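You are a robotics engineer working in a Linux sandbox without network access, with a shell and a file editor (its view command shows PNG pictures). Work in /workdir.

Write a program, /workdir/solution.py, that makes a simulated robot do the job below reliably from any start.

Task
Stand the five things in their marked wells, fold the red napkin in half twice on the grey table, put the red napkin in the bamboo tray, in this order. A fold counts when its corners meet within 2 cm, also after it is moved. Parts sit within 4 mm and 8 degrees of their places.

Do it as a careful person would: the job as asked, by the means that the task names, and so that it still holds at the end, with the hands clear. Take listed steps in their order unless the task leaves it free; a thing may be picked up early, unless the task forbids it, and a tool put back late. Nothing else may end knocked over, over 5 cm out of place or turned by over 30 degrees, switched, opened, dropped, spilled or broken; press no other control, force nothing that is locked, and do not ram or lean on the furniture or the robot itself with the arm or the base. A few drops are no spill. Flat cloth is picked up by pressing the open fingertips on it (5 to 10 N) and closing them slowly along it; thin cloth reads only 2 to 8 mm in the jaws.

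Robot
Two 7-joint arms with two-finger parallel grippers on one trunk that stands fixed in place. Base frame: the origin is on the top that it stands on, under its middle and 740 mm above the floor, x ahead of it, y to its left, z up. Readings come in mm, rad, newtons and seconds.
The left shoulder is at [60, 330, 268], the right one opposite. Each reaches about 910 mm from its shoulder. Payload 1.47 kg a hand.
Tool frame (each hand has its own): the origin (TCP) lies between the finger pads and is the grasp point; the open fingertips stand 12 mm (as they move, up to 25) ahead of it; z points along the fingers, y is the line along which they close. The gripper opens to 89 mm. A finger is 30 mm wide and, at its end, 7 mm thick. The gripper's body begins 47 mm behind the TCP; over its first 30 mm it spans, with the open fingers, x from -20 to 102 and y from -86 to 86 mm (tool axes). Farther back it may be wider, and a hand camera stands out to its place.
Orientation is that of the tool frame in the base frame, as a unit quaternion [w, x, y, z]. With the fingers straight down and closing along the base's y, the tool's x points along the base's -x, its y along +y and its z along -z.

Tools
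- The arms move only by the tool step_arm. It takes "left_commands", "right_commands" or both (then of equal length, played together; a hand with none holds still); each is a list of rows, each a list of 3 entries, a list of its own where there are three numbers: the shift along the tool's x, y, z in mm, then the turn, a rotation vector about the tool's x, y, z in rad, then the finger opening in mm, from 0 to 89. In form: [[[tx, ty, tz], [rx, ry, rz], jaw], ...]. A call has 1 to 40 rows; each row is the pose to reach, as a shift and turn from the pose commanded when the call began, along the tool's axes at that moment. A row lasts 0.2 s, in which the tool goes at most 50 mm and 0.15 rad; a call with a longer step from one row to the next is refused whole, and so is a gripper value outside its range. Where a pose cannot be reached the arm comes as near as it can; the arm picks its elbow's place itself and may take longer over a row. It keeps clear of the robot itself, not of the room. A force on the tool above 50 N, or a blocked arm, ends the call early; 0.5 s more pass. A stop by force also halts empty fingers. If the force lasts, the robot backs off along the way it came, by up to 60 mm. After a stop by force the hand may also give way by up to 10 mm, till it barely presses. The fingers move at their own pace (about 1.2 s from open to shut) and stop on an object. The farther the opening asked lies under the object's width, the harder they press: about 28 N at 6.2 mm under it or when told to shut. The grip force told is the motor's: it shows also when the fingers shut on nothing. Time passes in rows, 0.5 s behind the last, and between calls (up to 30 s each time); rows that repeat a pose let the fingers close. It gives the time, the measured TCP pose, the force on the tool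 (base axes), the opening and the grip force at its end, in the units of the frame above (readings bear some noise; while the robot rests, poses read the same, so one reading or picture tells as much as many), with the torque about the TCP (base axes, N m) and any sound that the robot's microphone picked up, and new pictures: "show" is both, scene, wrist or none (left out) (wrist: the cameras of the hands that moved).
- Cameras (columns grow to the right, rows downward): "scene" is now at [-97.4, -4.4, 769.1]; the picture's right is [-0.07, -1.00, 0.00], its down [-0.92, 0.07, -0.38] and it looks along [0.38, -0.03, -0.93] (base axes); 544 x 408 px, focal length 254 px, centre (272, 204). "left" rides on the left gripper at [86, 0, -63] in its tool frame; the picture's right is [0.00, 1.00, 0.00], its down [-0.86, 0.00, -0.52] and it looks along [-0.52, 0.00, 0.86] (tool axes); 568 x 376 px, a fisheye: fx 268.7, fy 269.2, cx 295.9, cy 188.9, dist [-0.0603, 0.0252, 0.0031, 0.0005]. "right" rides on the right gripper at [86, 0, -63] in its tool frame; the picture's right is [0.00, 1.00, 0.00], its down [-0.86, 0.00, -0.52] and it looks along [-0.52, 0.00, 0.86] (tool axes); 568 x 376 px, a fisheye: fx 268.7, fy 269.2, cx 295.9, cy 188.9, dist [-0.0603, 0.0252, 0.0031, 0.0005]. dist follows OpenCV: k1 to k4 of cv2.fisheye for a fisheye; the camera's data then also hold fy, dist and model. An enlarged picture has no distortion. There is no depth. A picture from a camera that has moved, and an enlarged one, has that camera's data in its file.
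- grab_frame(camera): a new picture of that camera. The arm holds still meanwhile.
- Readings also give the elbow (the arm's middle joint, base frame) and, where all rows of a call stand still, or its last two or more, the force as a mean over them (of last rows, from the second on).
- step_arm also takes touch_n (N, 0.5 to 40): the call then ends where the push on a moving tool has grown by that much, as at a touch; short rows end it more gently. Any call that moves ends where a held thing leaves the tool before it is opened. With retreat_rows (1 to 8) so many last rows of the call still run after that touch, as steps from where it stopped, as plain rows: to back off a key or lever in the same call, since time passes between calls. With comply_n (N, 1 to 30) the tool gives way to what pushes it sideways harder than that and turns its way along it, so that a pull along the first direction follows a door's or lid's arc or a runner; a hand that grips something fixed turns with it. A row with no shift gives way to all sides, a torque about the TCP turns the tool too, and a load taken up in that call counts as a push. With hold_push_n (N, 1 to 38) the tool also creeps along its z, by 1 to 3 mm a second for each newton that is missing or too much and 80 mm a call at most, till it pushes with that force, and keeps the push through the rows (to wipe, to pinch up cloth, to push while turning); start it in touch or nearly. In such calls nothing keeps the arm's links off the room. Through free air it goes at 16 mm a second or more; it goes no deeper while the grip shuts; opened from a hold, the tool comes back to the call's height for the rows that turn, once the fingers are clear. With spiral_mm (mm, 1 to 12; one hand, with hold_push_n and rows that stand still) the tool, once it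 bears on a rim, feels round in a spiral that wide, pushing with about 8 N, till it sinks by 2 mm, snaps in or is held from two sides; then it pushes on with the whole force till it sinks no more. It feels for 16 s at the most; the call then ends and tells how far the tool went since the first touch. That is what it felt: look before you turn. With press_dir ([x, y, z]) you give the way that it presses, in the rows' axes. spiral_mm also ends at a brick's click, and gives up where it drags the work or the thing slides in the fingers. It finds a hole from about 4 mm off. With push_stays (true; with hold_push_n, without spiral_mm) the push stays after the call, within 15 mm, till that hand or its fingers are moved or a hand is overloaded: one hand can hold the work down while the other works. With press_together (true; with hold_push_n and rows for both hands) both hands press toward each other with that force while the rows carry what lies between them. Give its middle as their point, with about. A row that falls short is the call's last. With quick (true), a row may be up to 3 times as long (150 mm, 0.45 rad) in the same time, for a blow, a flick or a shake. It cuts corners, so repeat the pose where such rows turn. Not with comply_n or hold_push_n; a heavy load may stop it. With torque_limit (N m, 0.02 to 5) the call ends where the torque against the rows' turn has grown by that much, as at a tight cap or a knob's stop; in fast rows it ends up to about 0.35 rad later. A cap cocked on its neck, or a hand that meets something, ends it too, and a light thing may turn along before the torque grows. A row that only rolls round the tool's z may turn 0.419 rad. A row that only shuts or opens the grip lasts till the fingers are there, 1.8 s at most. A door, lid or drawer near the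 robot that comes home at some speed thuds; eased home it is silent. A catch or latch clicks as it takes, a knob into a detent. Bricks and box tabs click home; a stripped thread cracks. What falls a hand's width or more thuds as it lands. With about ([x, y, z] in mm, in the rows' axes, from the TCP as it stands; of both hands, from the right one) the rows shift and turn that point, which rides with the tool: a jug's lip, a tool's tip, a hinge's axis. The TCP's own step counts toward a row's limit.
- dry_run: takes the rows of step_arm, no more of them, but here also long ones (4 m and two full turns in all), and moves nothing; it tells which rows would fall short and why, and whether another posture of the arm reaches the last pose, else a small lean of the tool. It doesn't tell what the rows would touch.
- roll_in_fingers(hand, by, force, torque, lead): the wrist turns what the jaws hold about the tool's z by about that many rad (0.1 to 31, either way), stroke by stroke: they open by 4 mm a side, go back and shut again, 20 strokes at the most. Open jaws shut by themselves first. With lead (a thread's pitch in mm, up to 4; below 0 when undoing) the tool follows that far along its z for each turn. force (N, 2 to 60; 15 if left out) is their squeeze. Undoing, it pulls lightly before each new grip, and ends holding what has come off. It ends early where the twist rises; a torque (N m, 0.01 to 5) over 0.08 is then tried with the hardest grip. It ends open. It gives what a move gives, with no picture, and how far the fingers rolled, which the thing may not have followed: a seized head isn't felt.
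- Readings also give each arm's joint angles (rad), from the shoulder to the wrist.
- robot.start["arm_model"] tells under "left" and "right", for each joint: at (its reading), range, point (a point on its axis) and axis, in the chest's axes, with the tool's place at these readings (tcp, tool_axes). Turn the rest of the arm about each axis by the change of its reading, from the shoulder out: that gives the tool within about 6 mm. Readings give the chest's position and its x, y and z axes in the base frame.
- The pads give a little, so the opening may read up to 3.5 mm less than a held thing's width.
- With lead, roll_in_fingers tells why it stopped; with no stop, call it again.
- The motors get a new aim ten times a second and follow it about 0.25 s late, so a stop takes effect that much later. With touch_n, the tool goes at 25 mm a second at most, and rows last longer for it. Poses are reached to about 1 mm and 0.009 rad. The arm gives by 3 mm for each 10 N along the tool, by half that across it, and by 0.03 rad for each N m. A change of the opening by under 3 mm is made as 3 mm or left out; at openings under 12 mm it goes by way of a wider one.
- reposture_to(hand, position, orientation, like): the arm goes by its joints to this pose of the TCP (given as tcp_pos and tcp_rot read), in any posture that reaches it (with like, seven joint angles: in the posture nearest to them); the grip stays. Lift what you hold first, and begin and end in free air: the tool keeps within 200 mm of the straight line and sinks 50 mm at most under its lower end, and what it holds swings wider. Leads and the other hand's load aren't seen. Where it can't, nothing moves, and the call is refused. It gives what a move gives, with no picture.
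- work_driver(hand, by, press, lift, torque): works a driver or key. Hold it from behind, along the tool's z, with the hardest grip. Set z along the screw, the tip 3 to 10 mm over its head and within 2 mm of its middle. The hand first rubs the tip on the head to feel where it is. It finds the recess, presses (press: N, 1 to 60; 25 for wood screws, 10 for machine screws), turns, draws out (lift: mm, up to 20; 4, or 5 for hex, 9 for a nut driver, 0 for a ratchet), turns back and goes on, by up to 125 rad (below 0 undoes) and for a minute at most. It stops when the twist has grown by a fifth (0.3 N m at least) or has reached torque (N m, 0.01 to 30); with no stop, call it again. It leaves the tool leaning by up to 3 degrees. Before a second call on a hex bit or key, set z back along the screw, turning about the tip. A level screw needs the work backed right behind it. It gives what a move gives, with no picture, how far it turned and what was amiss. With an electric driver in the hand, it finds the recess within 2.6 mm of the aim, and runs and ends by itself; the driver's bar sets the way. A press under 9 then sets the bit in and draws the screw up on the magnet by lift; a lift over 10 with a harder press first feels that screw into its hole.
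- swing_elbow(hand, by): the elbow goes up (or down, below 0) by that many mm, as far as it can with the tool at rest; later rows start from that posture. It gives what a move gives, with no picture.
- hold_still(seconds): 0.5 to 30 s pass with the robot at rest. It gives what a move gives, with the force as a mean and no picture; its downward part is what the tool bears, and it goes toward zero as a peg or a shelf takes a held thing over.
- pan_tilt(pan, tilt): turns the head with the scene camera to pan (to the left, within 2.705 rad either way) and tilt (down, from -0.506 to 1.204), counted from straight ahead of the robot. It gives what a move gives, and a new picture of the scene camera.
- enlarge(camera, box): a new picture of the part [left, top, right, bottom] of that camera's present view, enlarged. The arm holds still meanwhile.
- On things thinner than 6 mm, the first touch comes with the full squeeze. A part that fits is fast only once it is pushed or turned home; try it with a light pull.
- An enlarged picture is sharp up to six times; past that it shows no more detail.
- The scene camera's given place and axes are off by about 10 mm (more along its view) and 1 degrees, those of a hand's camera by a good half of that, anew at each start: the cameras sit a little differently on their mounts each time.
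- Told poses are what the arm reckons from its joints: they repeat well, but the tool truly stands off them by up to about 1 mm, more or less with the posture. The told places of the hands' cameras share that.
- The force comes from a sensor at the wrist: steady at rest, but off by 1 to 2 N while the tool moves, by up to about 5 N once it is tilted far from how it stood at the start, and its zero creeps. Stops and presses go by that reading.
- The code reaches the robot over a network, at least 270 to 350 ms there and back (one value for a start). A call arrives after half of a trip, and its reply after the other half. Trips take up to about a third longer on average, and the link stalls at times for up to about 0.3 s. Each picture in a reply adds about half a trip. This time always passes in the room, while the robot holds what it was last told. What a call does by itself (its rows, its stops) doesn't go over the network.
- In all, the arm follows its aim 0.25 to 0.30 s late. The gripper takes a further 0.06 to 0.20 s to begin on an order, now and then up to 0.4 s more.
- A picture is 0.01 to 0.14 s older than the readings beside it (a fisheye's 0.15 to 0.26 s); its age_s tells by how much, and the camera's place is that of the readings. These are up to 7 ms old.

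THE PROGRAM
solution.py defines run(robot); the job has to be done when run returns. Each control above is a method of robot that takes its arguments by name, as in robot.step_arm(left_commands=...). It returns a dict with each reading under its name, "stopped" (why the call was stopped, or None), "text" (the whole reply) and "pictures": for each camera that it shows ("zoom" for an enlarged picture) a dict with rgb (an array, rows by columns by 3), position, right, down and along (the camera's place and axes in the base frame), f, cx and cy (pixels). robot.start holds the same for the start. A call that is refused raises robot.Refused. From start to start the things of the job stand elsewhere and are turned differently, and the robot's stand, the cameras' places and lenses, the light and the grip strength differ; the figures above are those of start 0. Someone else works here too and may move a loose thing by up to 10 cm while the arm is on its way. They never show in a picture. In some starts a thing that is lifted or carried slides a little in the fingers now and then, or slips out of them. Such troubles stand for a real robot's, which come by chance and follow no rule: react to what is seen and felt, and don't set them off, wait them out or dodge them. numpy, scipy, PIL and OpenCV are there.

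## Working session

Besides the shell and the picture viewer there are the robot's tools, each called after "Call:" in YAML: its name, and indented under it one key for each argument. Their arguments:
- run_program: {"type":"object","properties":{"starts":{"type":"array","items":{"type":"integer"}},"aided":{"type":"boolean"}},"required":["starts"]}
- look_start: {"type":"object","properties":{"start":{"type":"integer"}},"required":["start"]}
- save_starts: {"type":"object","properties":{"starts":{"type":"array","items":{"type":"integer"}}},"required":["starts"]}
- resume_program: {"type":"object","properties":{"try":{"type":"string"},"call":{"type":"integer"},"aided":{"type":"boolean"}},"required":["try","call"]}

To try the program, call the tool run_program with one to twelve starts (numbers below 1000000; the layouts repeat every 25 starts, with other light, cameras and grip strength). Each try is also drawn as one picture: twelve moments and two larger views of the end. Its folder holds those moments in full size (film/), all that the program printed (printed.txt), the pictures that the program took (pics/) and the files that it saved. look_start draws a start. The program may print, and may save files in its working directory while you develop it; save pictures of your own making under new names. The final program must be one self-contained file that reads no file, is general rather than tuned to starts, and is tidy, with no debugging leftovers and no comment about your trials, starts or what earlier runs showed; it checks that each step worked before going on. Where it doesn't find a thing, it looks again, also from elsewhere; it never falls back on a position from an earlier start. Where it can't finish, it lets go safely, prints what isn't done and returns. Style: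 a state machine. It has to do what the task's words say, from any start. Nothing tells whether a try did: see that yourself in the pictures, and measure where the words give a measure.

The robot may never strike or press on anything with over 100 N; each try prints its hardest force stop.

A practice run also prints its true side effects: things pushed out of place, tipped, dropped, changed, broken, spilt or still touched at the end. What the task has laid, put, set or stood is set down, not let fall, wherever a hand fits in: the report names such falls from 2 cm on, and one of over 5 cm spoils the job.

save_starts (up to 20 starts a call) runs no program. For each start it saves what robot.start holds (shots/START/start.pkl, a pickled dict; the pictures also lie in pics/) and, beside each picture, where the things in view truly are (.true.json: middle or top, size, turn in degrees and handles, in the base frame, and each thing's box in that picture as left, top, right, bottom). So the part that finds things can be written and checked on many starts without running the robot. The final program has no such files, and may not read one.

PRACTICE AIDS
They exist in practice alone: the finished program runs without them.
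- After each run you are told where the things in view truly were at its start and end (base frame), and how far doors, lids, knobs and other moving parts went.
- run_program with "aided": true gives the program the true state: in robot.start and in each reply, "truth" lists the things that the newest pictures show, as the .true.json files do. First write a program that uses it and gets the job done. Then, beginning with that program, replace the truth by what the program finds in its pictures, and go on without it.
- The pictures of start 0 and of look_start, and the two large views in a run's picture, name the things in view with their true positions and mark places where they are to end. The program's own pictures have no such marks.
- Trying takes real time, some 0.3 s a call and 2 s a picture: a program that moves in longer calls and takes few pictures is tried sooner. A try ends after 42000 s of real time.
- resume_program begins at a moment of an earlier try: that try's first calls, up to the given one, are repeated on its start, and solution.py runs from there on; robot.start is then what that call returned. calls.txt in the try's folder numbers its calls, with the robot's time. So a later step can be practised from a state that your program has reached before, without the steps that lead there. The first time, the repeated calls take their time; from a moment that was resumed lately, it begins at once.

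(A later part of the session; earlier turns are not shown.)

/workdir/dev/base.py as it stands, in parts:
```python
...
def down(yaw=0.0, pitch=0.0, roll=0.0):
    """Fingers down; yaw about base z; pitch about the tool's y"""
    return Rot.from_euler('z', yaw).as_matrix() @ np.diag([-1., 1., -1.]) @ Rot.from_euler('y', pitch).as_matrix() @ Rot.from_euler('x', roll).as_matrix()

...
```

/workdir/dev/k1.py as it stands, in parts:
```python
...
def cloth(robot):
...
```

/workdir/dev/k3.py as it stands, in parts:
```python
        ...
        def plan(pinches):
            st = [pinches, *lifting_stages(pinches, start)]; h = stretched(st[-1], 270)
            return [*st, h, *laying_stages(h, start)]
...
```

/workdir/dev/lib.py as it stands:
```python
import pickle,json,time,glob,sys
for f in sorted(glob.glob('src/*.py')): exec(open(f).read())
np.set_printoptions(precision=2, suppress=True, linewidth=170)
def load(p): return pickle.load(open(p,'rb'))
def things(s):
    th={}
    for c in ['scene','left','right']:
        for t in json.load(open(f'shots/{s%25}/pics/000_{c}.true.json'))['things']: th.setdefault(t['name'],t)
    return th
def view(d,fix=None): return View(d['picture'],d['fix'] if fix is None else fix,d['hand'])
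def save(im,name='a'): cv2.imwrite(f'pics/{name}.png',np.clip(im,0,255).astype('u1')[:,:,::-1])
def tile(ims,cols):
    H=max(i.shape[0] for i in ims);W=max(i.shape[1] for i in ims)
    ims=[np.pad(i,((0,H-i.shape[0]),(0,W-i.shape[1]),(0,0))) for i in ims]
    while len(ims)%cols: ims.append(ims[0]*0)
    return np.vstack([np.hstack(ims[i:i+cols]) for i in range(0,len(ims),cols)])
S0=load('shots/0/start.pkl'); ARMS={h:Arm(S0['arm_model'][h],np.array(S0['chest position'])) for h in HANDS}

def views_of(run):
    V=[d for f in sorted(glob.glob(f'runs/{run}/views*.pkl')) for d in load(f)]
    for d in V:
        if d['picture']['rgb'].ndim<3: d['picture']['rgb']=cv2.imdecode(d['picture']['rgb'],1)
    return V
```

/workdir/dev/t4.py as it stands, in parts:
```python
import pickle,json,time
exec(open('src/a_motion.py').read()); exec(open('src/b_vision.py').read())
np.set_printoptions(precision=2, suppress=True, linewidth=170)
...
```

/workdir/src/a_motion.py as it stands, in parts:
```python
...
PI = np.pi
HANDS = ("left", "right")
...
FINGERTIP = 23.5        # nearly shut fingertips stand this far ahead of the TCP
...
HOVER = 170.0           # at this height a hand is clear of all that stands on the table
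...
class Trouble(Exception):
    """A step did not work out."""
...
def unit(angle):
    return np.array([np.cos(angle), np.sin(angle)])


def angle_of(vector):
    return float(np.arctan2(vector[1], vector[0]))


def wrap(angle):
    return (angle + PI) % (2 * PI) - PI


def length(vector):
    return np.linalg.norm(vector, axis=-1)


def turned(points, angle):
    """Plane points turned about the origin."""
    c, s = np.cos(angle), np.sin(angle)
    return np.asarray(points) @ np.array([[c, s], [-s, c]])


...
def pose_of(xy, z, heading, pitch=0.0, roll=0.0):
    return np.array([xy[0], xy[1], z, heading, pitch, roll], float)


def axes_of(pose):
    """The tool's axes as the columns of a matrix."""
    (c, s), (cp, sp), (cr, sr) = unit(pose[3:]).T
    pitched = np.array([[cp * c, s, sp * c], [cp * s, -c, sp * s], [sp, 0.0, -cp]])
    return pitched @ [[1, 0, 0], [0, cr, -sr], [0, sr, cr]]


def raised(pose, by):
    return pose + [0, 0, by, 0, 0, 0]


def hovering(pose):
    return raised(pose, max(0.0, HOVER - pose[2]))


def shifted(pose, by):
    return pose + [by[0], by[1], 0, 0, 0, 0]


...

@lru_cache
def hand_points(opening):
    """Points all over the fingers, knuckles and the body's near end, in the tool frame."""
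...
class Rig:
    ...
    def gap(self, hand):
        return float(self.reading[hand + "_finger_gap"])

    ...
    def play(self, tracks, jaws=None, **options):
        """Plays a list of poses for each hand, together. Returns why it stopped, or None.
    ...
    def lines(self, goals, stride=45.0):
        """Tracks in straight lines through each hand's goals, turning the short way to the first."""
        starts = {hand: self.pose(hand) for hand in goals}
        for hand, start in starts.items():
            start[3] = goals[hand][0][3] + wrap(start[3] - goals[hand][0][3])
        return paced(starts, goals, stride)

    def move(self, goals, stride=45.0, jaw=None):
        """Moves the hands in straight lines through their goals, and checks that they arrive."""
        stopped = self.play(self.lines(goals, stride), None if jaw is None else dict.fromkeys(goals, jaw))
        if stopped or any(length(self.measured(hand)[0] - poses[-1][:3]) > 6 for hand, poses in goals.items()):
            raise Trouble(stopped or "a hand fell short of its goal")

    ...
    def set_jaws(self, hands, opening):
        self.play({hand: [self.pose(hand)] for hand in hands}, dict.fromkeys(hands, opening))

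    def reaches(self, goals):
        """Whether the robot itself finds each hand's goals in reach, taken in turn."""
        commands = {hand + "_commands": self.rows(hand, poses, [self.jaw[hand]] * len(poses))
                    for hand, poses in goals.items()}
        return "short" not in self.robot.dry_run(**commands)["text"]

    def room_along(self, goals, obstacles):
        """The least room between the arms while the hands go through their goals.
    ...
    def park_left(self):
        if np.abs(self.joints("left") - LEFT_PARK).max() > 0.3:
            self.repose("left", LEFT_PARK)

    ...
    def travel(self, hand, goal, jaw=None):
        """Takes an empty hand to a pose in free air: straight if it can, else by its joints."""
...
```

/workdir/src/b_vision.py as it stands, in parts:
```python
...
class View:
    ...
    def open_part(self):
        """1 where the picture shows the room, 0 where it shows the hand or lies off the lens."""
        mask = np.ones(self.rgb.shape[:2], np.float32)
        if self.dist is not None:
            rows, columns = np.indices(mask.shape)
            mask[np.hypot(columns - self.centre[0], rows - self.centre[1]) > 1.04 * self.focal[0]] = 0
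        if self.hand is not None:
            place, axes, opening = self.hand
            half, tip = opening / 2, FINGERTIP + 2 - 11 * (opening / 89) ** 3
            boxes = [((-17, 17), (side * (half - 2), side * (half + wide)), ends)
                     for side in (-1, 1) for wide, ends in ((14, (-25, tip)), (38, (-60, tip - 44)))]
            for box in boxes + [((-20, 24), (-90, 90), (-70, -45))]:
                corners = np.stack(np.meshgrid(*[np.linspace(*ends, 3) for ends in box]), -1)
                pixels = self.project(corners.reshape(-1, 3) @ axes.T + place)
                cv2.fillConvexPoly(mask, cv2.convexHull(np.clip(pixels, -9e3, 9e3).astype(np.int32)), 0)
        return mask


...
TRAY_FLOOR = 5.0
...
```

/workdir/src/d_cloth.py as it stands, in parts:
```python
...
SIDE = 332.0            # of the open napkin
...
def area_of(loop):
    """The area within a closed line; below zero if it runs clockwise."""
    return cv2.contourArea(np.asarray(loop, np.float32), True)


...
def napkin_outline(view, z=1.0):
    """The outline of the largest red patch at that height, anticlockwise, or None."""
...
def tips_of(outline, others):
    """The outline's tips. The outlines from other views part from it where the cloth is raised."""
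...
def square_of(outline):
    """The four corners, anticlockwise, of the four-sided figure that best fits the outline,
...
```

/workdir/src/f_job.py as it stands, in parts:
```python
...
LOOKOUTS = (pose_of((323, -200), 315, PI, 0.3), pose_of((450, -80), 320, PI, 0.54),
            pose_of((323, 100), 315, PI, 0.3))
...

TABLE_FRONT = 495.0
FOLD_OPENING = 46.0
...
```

View /workdir/pics/a.png

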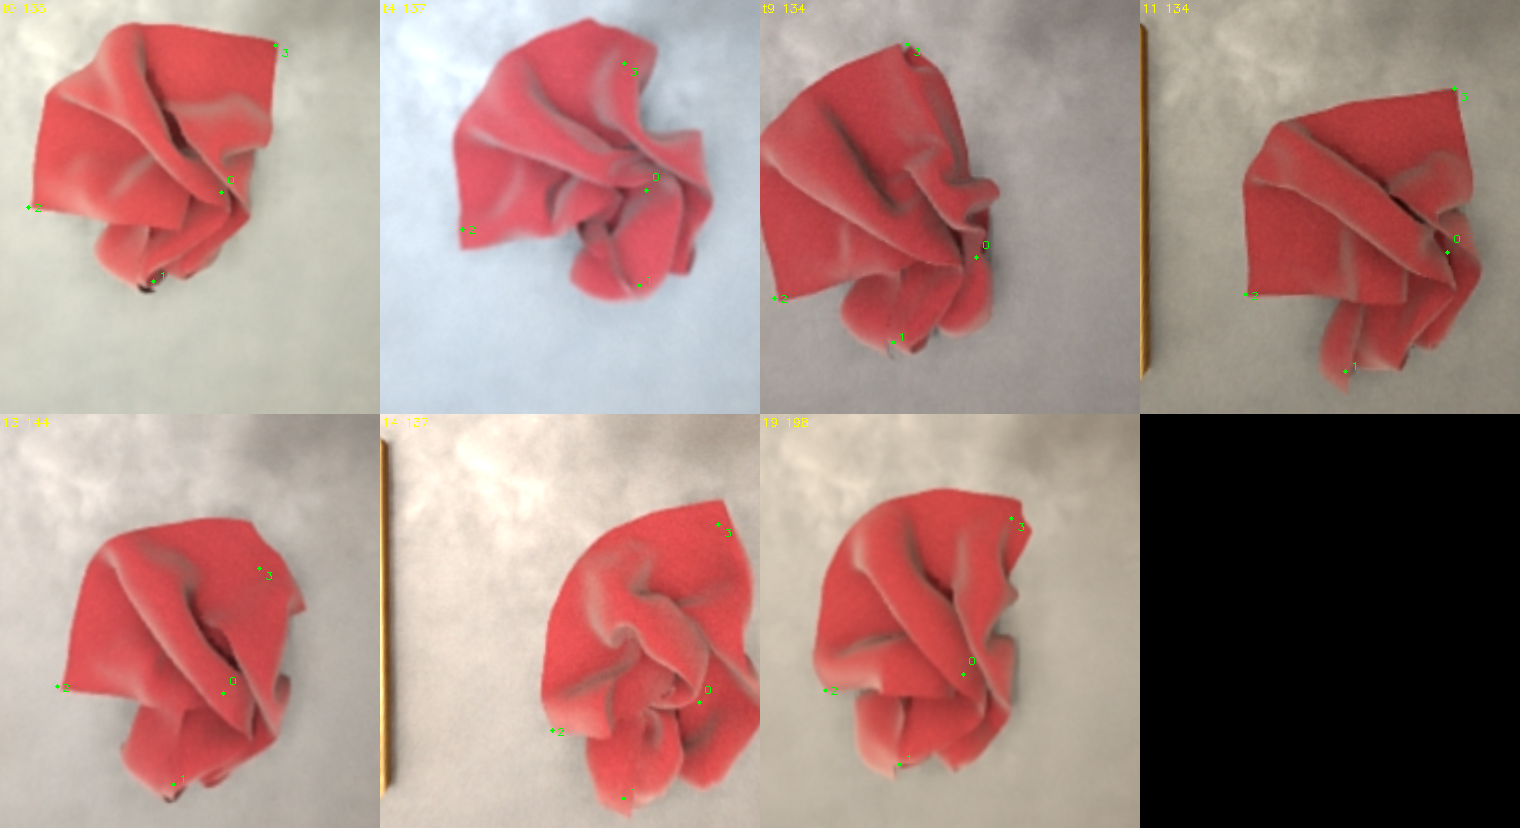

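```bash
cd /workdir; cp -r src src_v1; cat > src/e_hands.py <<'EOF'


# ---------------------------------------------------------------- handling cloth

PINCH_OPENING = 44.0
PINCH_FORCE = 6.0
CORNER_INSET = 31.0     # of a pinch, along the edge that it closes along
STRIP_X = 308.0         # the middle of the strip along y on which the napkin is spread
ASIDE = pose_of((400, -480), 300, PI)  # where the right hand waits
SHOULDERS = {"left": (60, 330, 268), "right": (60, -330, 268)}

# A stage is a dict with a pose for each hand that takes part in a move.


def goals_of(*stages):
    return {hand: [stage[hand] for stage in stages] for hand in stages[0]}


def middle_of(stage):
    return np.mean([pose[:2] for pose in stage.values()], axis=0)


def span_of(stage):
    """From the right hand to the left one; zero if only one takes part."""
    poses = list(stage.values())
    return poses[0][:2] - poses[-1][:2]


def lifted(stage, by):
    return {hand: raised(pose, by) for hand, pose in stage.items()}


def widened(stage, apart):
    """The stage with the hands that far apart."""
    middle, scale = middle_of(stage), apart / max(length(span_of(stage)), 1.0)
    return {hand: shifted(pose, (pose[:2] - middle) * (scale - 1)) for hand, pose in stage.items()}


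def stage_of(rig, hands):
    return {hand: rig.pose(hand) for hand in hands}


def tip_pose(xy, z, heading, swing=(0.0, 0.0), opening=0.0):
    """The pose that has the fingertips' middle at a place. swing is the way they lean, and how far."""
    pose = pose_of(xy, z, heading, *turned(swing, -heading))
    pose[:3] -= finger_length(opening) * axes_of(pose)[:, 2]
    return pose


def eased_pose(hand, xy, z, heading, swing=(0.0, 0.0)):
    """The same for shut fingers; near to or far from its shoulder the hand leans to ease the reach."""
    wrist = np.r_[xy - 270 * np.sin(swing), z + 270 * np.cos(length(swing))] - SHOULDERS[hand]
    excess = max(0.0, length(wrist) - 615) + min(0.0, length(wrist[:2]) - min(222 + z / 2, 310))
    return tip_pose(xy, z, heading, swing + excess / 250 * unit(angle_of(wrist)))


def over_cloth(xy, heading):
    return tip_pose(xy, 10.0, heading)


def holds_cloth(rig, hand):
    return rig.jaw[hand] == 0 and 0.5 < rig.gap(hand) < 16


def carry_cloth(rig, stages, stride):
    rig.move(goals_of(*stages), stride)
    for hand in stages[0]:
        if not holds_cloth(rig, hand):
            raise Trouble(f"the {hand} hand does not hold the napkin")


def lift_off(rig, hands, aside=(0, 0)):
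    poses = {hand: shifted(rig.pose(hand), aside) for hand in hands}
    stages = [lifted(poses, 12), *({hand: pose_of(pose, z, pose[3]) for hand, pose in poses.items()}
                                   for z in (100, HOVER))]
    if rig.play(rig.lines(goals_of(*stages), 35)):
        rig.move(goals_of(*stages[1:]), 35)


def take_up_position(rig, stages, opening):
    """Brings the hands to the first stage. Returns whether the robot can go on through the others."""
    try:
        rig.park_left()
        rig.travel("right", stages[0].get("right", ASIDE), opening)
        if "left" in stages[0]:
            rig.travel("left", stages[0]["left"], opening)
    except Trouble:
        return False
    return rig.reaches(goals_of(*stages))


# ---- pinching it up from the table

@dataclass
class Course:
    """How hanging cloth is laid out: the hands drag it along way, sinking, until they are at end."""
    end: np.ndarray
    way: float
    drop: float         # how far the cloth hangs below the fingertips
    heading: float      # of the hands, or the opposite of it
    lean: float = 0.0   # of the fingers toward the trailing cloth, at the end
    drag: float = 45.0  # of the cloth's lower edge, so that it does not curl under

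    def lifting(self, pinches):
        """Stages from the pinches up, and round until the cloth hangs across the course's start."""
        middle, start = middle_of(pinches), self.end - (self.drop + self.drag) * unit(self.way)
        turn = 0.0
        if len(pinches) == 2:
            across = PI / 4 + (self.way + PI / 4) % PI
            turn = across - PI / 2 - wrap(angle_of(span_of(pinches)) - PI / 2)
        return [{hand: eased_pose(hand, middle + share * (start - middle) + turned(pose[:2] - middle, share * turn),
                                  20 + rise * (self.drop + 5),
                                  pose[3] + share * (turn + wrap(2 * (self.heading - pose[3] - turn)) / 2))
                 for hand, pose in pinches.items()}
                for share, rise in ((0, 0.2), (0, 0.5), (0.08, 0.8), (0.3, 1), (0.65, 1), (1, 1))]

    def laying(self, hanging):
        """Stages from hanging, down and along, so that the cloth trails behind the hands."""
        drop, drag, run, way = self.drop, self.drag, self.drop + self.drag, unit(self.way)
        tips = {hand: (pose[:3] + FINGERTIP * axes_of(pose)[:, 2])[:2] for hand, pose in hanging.items()}
        return [{hand: eased_pose(hand, tips[hand] + ahead * way, z, pose[3], -self.lean * ahead / run * way)
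                 for hand, pose in hanging.items()}
                for ahead, z in ((0, drop + 25), (0.45 * drag, drop), (drag + 25, drop - 28), (run - 20, 34), (run, 15))]


@dataclass
class Handling:
    """A plan for pinching the cloth, lifting it and laying it out anew."""
    pinches: dict
    course: Course
    draw: float = 0.0   # how much nearer to each other the hands come while they pinch
    apart: float = 0.0  # the hands, while they lift
    widest: float = 0.0  # and at the most, when they have pulled the cloth taut

    def lifting(self):
        return self.course.lifting(widened(self.pinches, self.apart))

    def stages(self):
        lifting = self.lifting()
        return [{hand: hovering(pose) for hand, pose in self.pinches.items()}, self.pinches,
                *lifting, *self.course.laying(widened(lifting[-1], self.widest))]

    def turned_hands(self):
        """The same plan for each way round that the hands can be."""
        for turns in product((0, PI), repeat=len(self.pinches)):
            yield replace(self, pinches={hand: pose + [0, 0, 0, turn, 0, 0]
                                         for (hand, pose), turn in zip(self.pinches.items(), turns)})


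def roomiest(rig, plans, obstacles):
    """Those ways to carry out the plans that the arms can follow, the roomiest first."""
    plans = [way for plan in plans for way in plan.turned_hands()]
    rooms = [rig.room_along(goals_of(*plan.stages()), obstacles) for plan in plans]
    return [plans[i] for i in np.argsort(rooms)[::-1] if rooms[i] > 5]


def edge_pinch(place, along, side):
    """A pinch that closes along an edge, which has the cloth to its left (side 1) or right (-1)."""
    inward = along + side * PI / 2
    return over_cloth(place + 14 * unit(inward), inward)


def corner_pinch(tip, side):
    """A pinch at a tip, on the edge that leaves it (side 1) or comes to it (-1)."""
    return edge_pinch(tip.place + CORNER_INSET * unit(tip.edges[side]), tip.edges[side], side)


def spreadings(one, other, x, limit, **spacing):
    """Plans for laying the cloth out along y, same face up and short of y = limit, by two pinches
    in their order on the outline."""
    drop = SIDE - 30
    return [Handling(dict(zip(HANDS, order)), Course(np.array([x, end]), way, drop, PI / 2), **spacing)
            for order, end, way in (((one, other), limit - drop - 43, -PI / 2), ((other, one), limit - 25, PI / 2))]


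def fine_spreadings(first, second, limit):
    """By the two corners of a side that lies smooth."""
    one, other = corner_pinch(first, 1), corner_pinch(second, -1)
    taut = length(one[:2] - other[:2]) - PINCH_OPENING
    return spreadings(one, other, STRIP_X, limit, draw=PINCH_OPENING, apart=taut - 8, widest=taut + 30)


def rough_spreadings(tip, side, place, along, limit):
    """By one corner and a place on its edge; the other side at that corner comes to lie smooth."""
    pinches = [corner_pinch(tip, side), edge_pinch(place, along, side)][::side]
    apart = length(pinches[0][:2] - pinches[1][:2]) - 10
    return spreadings(*pinches, STRIP_X + 52, limit, apart=apart, widest=apart + 50)


def draggings(pinch, limit):
    """By one hand; a corner comes to lie at the trailing end."""
    course = Course(np.array([STRIP_X, limit - 25]), PI / 2, SIDE + 40, PI / 2)
    return [Handling({hand: pinch}, course) for hand in HANDS]


def halvings(ends, y):
    """Plans for lifting the cloth by the line between two places on its edges, so that it hangs
    doubled, and for laying it down with the fold at y."""
    along = angle_of(ends[1] - ends[0])
    poses = [over_cloth(end + side * 16 * unit(along), along) for end, side in zip(ends, (1, -1))]
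    apart = length(poses[0][:2] - poses[1][:2]) - 4
    course = Course(np.array([STRIP_X, y + PINCH_OPENING / 2]), -PI / 2, (SIDE - PINCH_OPENING) / 2, 0.0, 0.5)
    return [Handling(dict(zip(HANDS, order)), course, 0.0, apart, apart) for order in (poses, poses[::-1])]


def work_on_cloth(rig, start, end, openings, force):
    """Goes from one stage to the other, and from one opening to the other, with the fingertips pressed down."""
    farthest = max(length(end[hand][:2] - start[hand][:2]) for hand in start)
    shares = np.r_[np.zeros(8), np.linspace(0, 1, int(max(np.ptp(openings) / 4, farthest / 6)) + 2)[1:], 1]
    jaws = openings[0] + shares * (openings[1] - openings[0])
    stages = [{hand: raised(pose + share * (end[hand] - pose), finger_length(jaw) - finger_length(jaws[0]))
               for hand, pose in start.items()} for share, jaw in zip(shares, jaws)]
    stopped = rig.play(goals_of(*stages), dict.fromkeys(start, jaws), hold_push_n=force)
    if stopped:
        raise Trouble(stopped)


def take_hold(rig, plan):
    """Shuts the fingertips along the cloth, which raises a ridge; a hand that gets none tries again."""
    pinches, drawn = plan.pinches, widened(plan.pinches, length(span_of(plan.pinches)) - plan.draw)
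    for opening in PINCH_OPENING + np.array([0, 6, 14]):
        rig.move(goals_of(lifted(pinches, 25), pinches), 35, opening)
        work_on_cloth(rig, pinches, drawn, (opening, 0), PINCH_FORCE)
        rig.play(goals_of(lifted(stage_of(rig, pinches), 14)))
        pinches = {hand: pose for hand, pose in pinches.items() if not 1.35 < rig.gap(hand) < 16}
        if not pinches:
            return
        rig.set_jaws(pinches, opening)
    raise Trouble("the napkin does not come up in the fingers")


def smooth_out(rig, hands):
    """Undoes the pinches: the fingers open pressed on the cloth, the outer one drawing the ridge out."""
    start, opening = stage_of(rig, hands), PINCH_OPENING + 12
    work_on_cloth(rig, start, widened(start, length(span_of(start)) + 1.05 * opening), (0, opening), 4)


# ---- taking it by its faces where it juts over the table's front edge

OVERHANG = 23.0
EDGE_LEAN = 0.5
EDGE_OPENING = 72.0
OUTWARD = {"left": PI / 2, "right": -PI / 2}    # headings that keep the cameras apart


def side_places(corners, inward):
    """For each hand, a place by one end of the side between the first two corners."""
    along = angle_of(corners[1] - corners[0])
    return {hand: corner + side * 17 * unit(along) + inward * unit(along + PI / 2)
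            for hand, corner, side in (("left", corners[1], -1), ("right", corners[0], 1))}


def leaning_stage(places, z, lean, opening=0.0):
    """The hands side by side, leaning toward -x, each with its lower fingertip at its place."""
    stage = {}
    for hand, place in places.items():
        pose = eased_pose(hand, place, z, OUTWARD[hand], np.array([-lean, 0.0]))
        _, across, ahead = axes_of(pose).T
        pose[:3] += (FINGERTIP - finger_length(opening)) * ahead + opening / 2 * across * np.sign(across[2])
        stage[hand] = pose
    return stage


def moved(places, x, y=0.0):
    return {hand: place + (x, y) for hand, place in places.items()}


def between(places, others, share):
    return {hand: place + share * (others[hand] - place) for hand, place in places.items()}


def slide_cloth(rig, corners, goals):
    """Presses on the cloth by the side between the first two corners and draws that side to the goals."""
    start, end = [{hand: over_cloth(place, angle_of(side[1] - side[0]) - PI / 2 + OUTWARD[hand])
                   for hand, place in side_places(side, 45).items()} for side in (corners, goals)]
    return [lifted(start, HOVER - 35), lifted(start, 8), lifted(end, 8)]


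def scoop_up(rig, ends, front):
    """Brings a finger up under the jutting cloth and the other down on it. Returns how deep they bite."""
    bite = min(end[0] for end in ends.values()) - front - 2
    under, shut = moved(ends, -10), moved(ends, -bite)
    rig.move(goals_of(leaning_stage(moved(ends, 16), 40, EDGE_LEAN, EDGE_OPENING),
                      leaning_stage(moved(ends, 16), -25, EDGE_LEAN, EDGE_OPENING),
                      leaning_stage(under, -25, EDGE_LEAN, EDGE_OPENING)), 20, EDGE_OPENING)
    shares = np.linspace(0, 1, 15)[1:]
    rises, jaws = np.minimum(shares / 0.6, 1), EDGE_OPENING * np.minimum(1.2 * (1 - shares), 1)
    stages = [leaning_stage(between(under, shut, rise ** 2), -25 + 32 * rise, EDGE_LEAN, jaw)
              for rise, jaw in zip(rises, jaws)]
    rig.play(goals_of(*stages, stages[-1], stages[-1]), dict.fromkeys(ends, np.r_[jaws, 0, 0]))
    if not all(holds_cloth(rig, hand) and rig.gap(hand) > 1.35 for hand in ends):
        raise Trouble("the napkin's layers are not in the fingers")
    return shut, bite


def turning_over(start, end):
    """Stages that carry the held end in an arc over the rest of the cloth."""
    return [leaning_stage(between(start, end, share), z, lean) for share, z, lean in (
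        (0.06, 48, 0.4), (0.2, 95, 0.25), (0.42, 120, 0.05), (0.68, 108, -0.2), (0.88, 60, -0.35), (1, 16, -0.35))]


def stowing(start, end):
    """Stages that lift the folded cloth clear, take it over the tray and draw it out on its floor."""
    hang, over = SIDE / 2 - OVERHANG, moved(end, -(SIDE / 2 - OVERHANG) - 20)
    return [leaning_stage(places, z, 0.4) for places, z in (
        (moved(start, -12), 50), (moved(start, -45), 125), (moved(start, -85), hang + 50),
        (between(moved(start, -85), over, 0.5), hang + 55), (over, hang + 45), (moved(over, 3), hang + 12),
        (moved(over, 50), hang - 22), (moved(end, -30), 50), (end, TRAY_FLOOR + 15))]


def let_go(rig, places, z, lean):
    """Draws the lower finger out from under the cloth's end, which settles, and lifts the hands."""
    shares, back = np.linspace(0, 1, 7)[1:], 28 * np.sign(lean)
    stages = [leaning_stage(moved(places, share * back), z, lean, 34 * share) for share in shares]
    rig.play(goals_of(*stages), dict.fromkeys(places, 34 * shares))
    rig.move(goals_of(leaning_stage(moved(places, 1.2 * back), z + 18, lean, 34),
                      leaning_stage(moved(places, back), 110, lean, 34),
                      leaning_stage(places, HOVER, lean / 2, 34)), 25)
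EOF
python3 - <<'EOF'
s=open('src/a_motion.py').read()
s=s.replace('''@lru_cache
def hand_points''','''def finger_length(opening):
    """How far the fingertips stand ahead of the TCP."""
    return FINGERTIP - 11.5 * (opening / 89) ** 2.6


@lru_cache
def hand_points''')
open('src/a_motion.py','w').write(s)
s=open('src/b_vision.py').read()
s=s.replace("FINGERTIP + 2 - 11 * (opening / 89) ** 3","finger_length(max(opening, 0.0)) + 2")
open('src/b_vision.py','w').write(s)
EOF
cat > dev/t20.py <<'EOF'
exec(open('dev/lib.py').read())
import os
def surveys(run):
    V=[d for d in views_of(run) if d['tag']=='survey_napkin']; out=[]
    for a,b,c in zip(V,V[1:],V[2:]):
        if all(length(d['hand'][0]-L[:3])<9 for d,L in zip((a,b,c),LOOKOUTS)): out.append((a,b,c))
    return out
if __name__=='__main__':
    data=[]
    for r in sys.argv[2:]:
      for d in sorted(glob.glob(f'runs/{r}*')):
        run=os.path.basename(d)
        for k,tri in enumerate(surveys(run)):
            o=[napkin_outline(view(x)) for x in tri]
            if any(x is None for x in o): continue
            t=[t for t in tri[1]['truth'] or [] if t['name']=='red napkin']
            data.append(dict(run=run,k=k,n=tri[1]['n'],outlines=o,true=np.array(t[0]['own_corners']) if t else None,view=tri[1]))
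    pickle.dump(data,open(sys.argv[1],'wb')); print(len(data))
EOF
python3 - <<'EOF'
import re
s=open('/workdir/src/f_job.py').read()
print(s.count('STRIP_X'))
EOF
sed -i 's/^TABLE_FRONT = 495.0/TABLE_FRONT = 495.0/' src/f_job.py; python3 dev/t20.py pics/surv041.pkl 041
```

```text
2
50
```

```bash
cd /workdir; cat > dev/t21.py <<'EOF'
exec(open('dev/lib.py').read())
for d in load(sys.argv[1]):
    a,o,b=d['outlines']; tips=sorted(tips_of(o,(a,b)),key=lambda t:-t.trust)[:4]; c=d['true']
    if area_of(o)<0.2*SIDE**2: continue
    print(d['run'][-2:],d['k'],f"{area_of(o)/SIDE**2:.2f}",' '.join(f"{t.trust:.2f}:c{length(c[:,:2]-t.place).argmin()}/{length(c[:,:2]-t.place).min():.0f}" for t in tips), 'stray %.1f'%square_of(o)[1])
EOF
python3 dev/t21.py pics/surv041.pkl
```

```text
t0 0 0.32 0.58:c2/3 0.48:c3/4 0.24:c2/105 0.11:c1/55 stray 37.7
t0 1 0.97 0.61:c1/2 0.54:c3/2 0.45:c0/2 0.44:c2/2 stray 4.9
t0 2 0.32 0.71:c1/6 0.54:c2/3 0.32:c0/158 0.20:c1/90 stray 56.2
t0 3 0.27 0.63:c1/0 0.34:c2/3 0.14:c3/186 0.10:c0/9 stray 17.9
t0 4 0.88 0.55:c2/5 0.53:c1/15 0.29:c3/10 0.11:c1/66 stray 21.4
t0 5 0.92 0.47:c2/5 0.15:c3/13 0.13:c0/19 0.09:c3/68 stray 15.9
t0 6 0.95 0.50:c2/6 0.16:c0/22 0.15:c1/10 0.15:c3/19 stray 6.9
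t0 7 0.92 0.53:c2/4 0.38:c3/6 0.18:c1/54 0.08:c0/28 stray 36.8
11 0 0.34 0.77:c2/3 0.63:c3/1 0.16:c2/151 0.07:c1/42 stray 42.8
11 1 0.90 0.67:c1/1 0.66:c2/4 0.13:c3/5 0.12:c0/25 stray 18.1
11 2 0.27 0.58:c3/136 0.23:c2/6 0.22:c3/215 0.15:c3/10 stray 18.7
11 3 0.27 0.39:c2/5 0.32:c1/144 0.18:c3/111 0.11:c3/75 stray 27.5
11 4 0.27 0.22:c0/33 0.19:c1/78 0.14:c1/27 0.11:c3/111 stray 21.3
11 5 0.71 0.58:c2/4 0.25:c3/60 0.23:c3/129 0.14:c1/120 stray 38.9
11 6 0.62 0.54:c2/5 0.28:c3/53 0.23:c1/98 0.17:c3/63 stray 39.3
11 7 0.73 0.55:c2/4 0.23:c3/33 0.16:c3/51 0.13:c0/128 stray 47.9
13 0 0.32 0.78:c2/5 0.17:c1/53 0.17:c3/45 0.10:c3/44 stray 41.3
13 1 0.70 0.66:c1/3 0.55:c2/5 0.28:c3/34 0.11:c0/78 stray 19.0
14 0 0.35 0.19:c3/23 0.11:c1/16 0.10:c2/13 0.05:c0/60 stray 28.3
14 1 0.80 0.59:c1/3 0.59:c2/4 0.42:c0/6 0.22:c3/28 stray 16.2
14 3 0.22 0.39:c3/81 0.26:c1/9 0.25:c3/72 0.21:c3/90 stray 18.4
14 4 0.62 0.49:c2/3 0.17:c3/75 0.15:c3/111 0.14:c3/120 stray 14.9
14 5 0.67 0.45:c2/5 0.14:c0/105 0.11:c3/60 0.07:c0/77 stray 16.2
14 6 0.88 0.54:c1/8 0.27:c0/39 0.16:c3/33 0.11:c1/31 stray 32.9
19 0 0.32 0.31:c3/18 0.23:c3/21 0.18:c2/6 0.12:c1/18 stray 31.0
19 1 0.87 0.63:c0/3 0.61:c2/2 0.56:c1/4 0.32:c3/19 stray 20.3
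19 2 0.26 0.66:c2/2 0.50:c3/134 0.25:c3/197 0.17:c3/158 stray 13.4
19 3 0.30 0.27:c3/16 0.13:c2/208 0.11:c3/55 0.11:c1/183 stray 35.8
19 4 0.36 0.24:c3/11 0.14:c3/39 0.12:c1/171 0.07:c2/8 stray 30.2
19 5 0.41 0.66:c2/2 0.57:c3/5 0.21:c1/86 0.16:c1/160 stray 34.2
19 6 0.45 0.67:c2/1 0.18:c3/33 0.17:c3/4 0.11:c1/106 stray 19.8
t4 0 0.34 0.34:c3/35 0.16:c0/71 0.15:c2/22 0.13:c3/51 stray 55.5
t4 1 0.81 0.58:c1/2 0.34:c2/7 0.26:c3/35 0.11:c0/68 stray 17.0
t4 2 0.85 0.53:c1/3 0.41:c2/5 0.32:c3/37 0.18:c0/70 stray 17.0
t4 3 0.29 0.37:c2/1 0.22:c3/120 0.20:c3/27 0.17:c1/164 stray 24.1
t4 5 0.26 0.52:c2/6 0.23:c0/147 0.21:c2/42 0.18:c1/6 stray inf
t4 6 0.39 0.59:c3/3 0.33:c1/97 0.11:c0/133 0.07:c2/32 stray 24.9
t4 7 0.75 0.45:c0/3 0.33:c3/5 0.17:c1/80 0.16:c2/8 stray 16.7
t9 0 0.37 0.64:c2/5 0.19:c0/64 0.19:c3/8 0.16:c0/56 stray 33.1
t9 1 0.99 0.56:c1/4 0.50:c2/7 0.36:c0/4 0.12:c3/26 stray 10.8
t9 2 0.25 0.23:c0/118 0.16:c2/85 0.16:c1/196 0.15:c2/12 stray 13.8
t9 3 0.28 0.32:c0/84 0.27:c2/49 0.23:c1/13 0.20:c0/81 stray 23.2
t9 4 0.70 0.37:c2/7 0.16:c3/5 0.14:c1/78 0.11:c3/46 stray 34.0
t9 5 0.85 0.46:c0/8 0.27:c1/1 0.23:c2/7 0.19:c3/60 stray 15.6
t9 6 0.28 0.45:c0/5 0.40:c1/147 0.22:c3/8 0.21:c3/96 stray 27.3
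t9 7 0.69 0.28:c2/9 0.23:c3/73 0.18:c1/65 0.17:c1/108 stray 44.7
t9 8 0.64 0.36:c2/10 0.30:c1/37 0.22:c1/67 0.19:c3/107 stray 40.1
```

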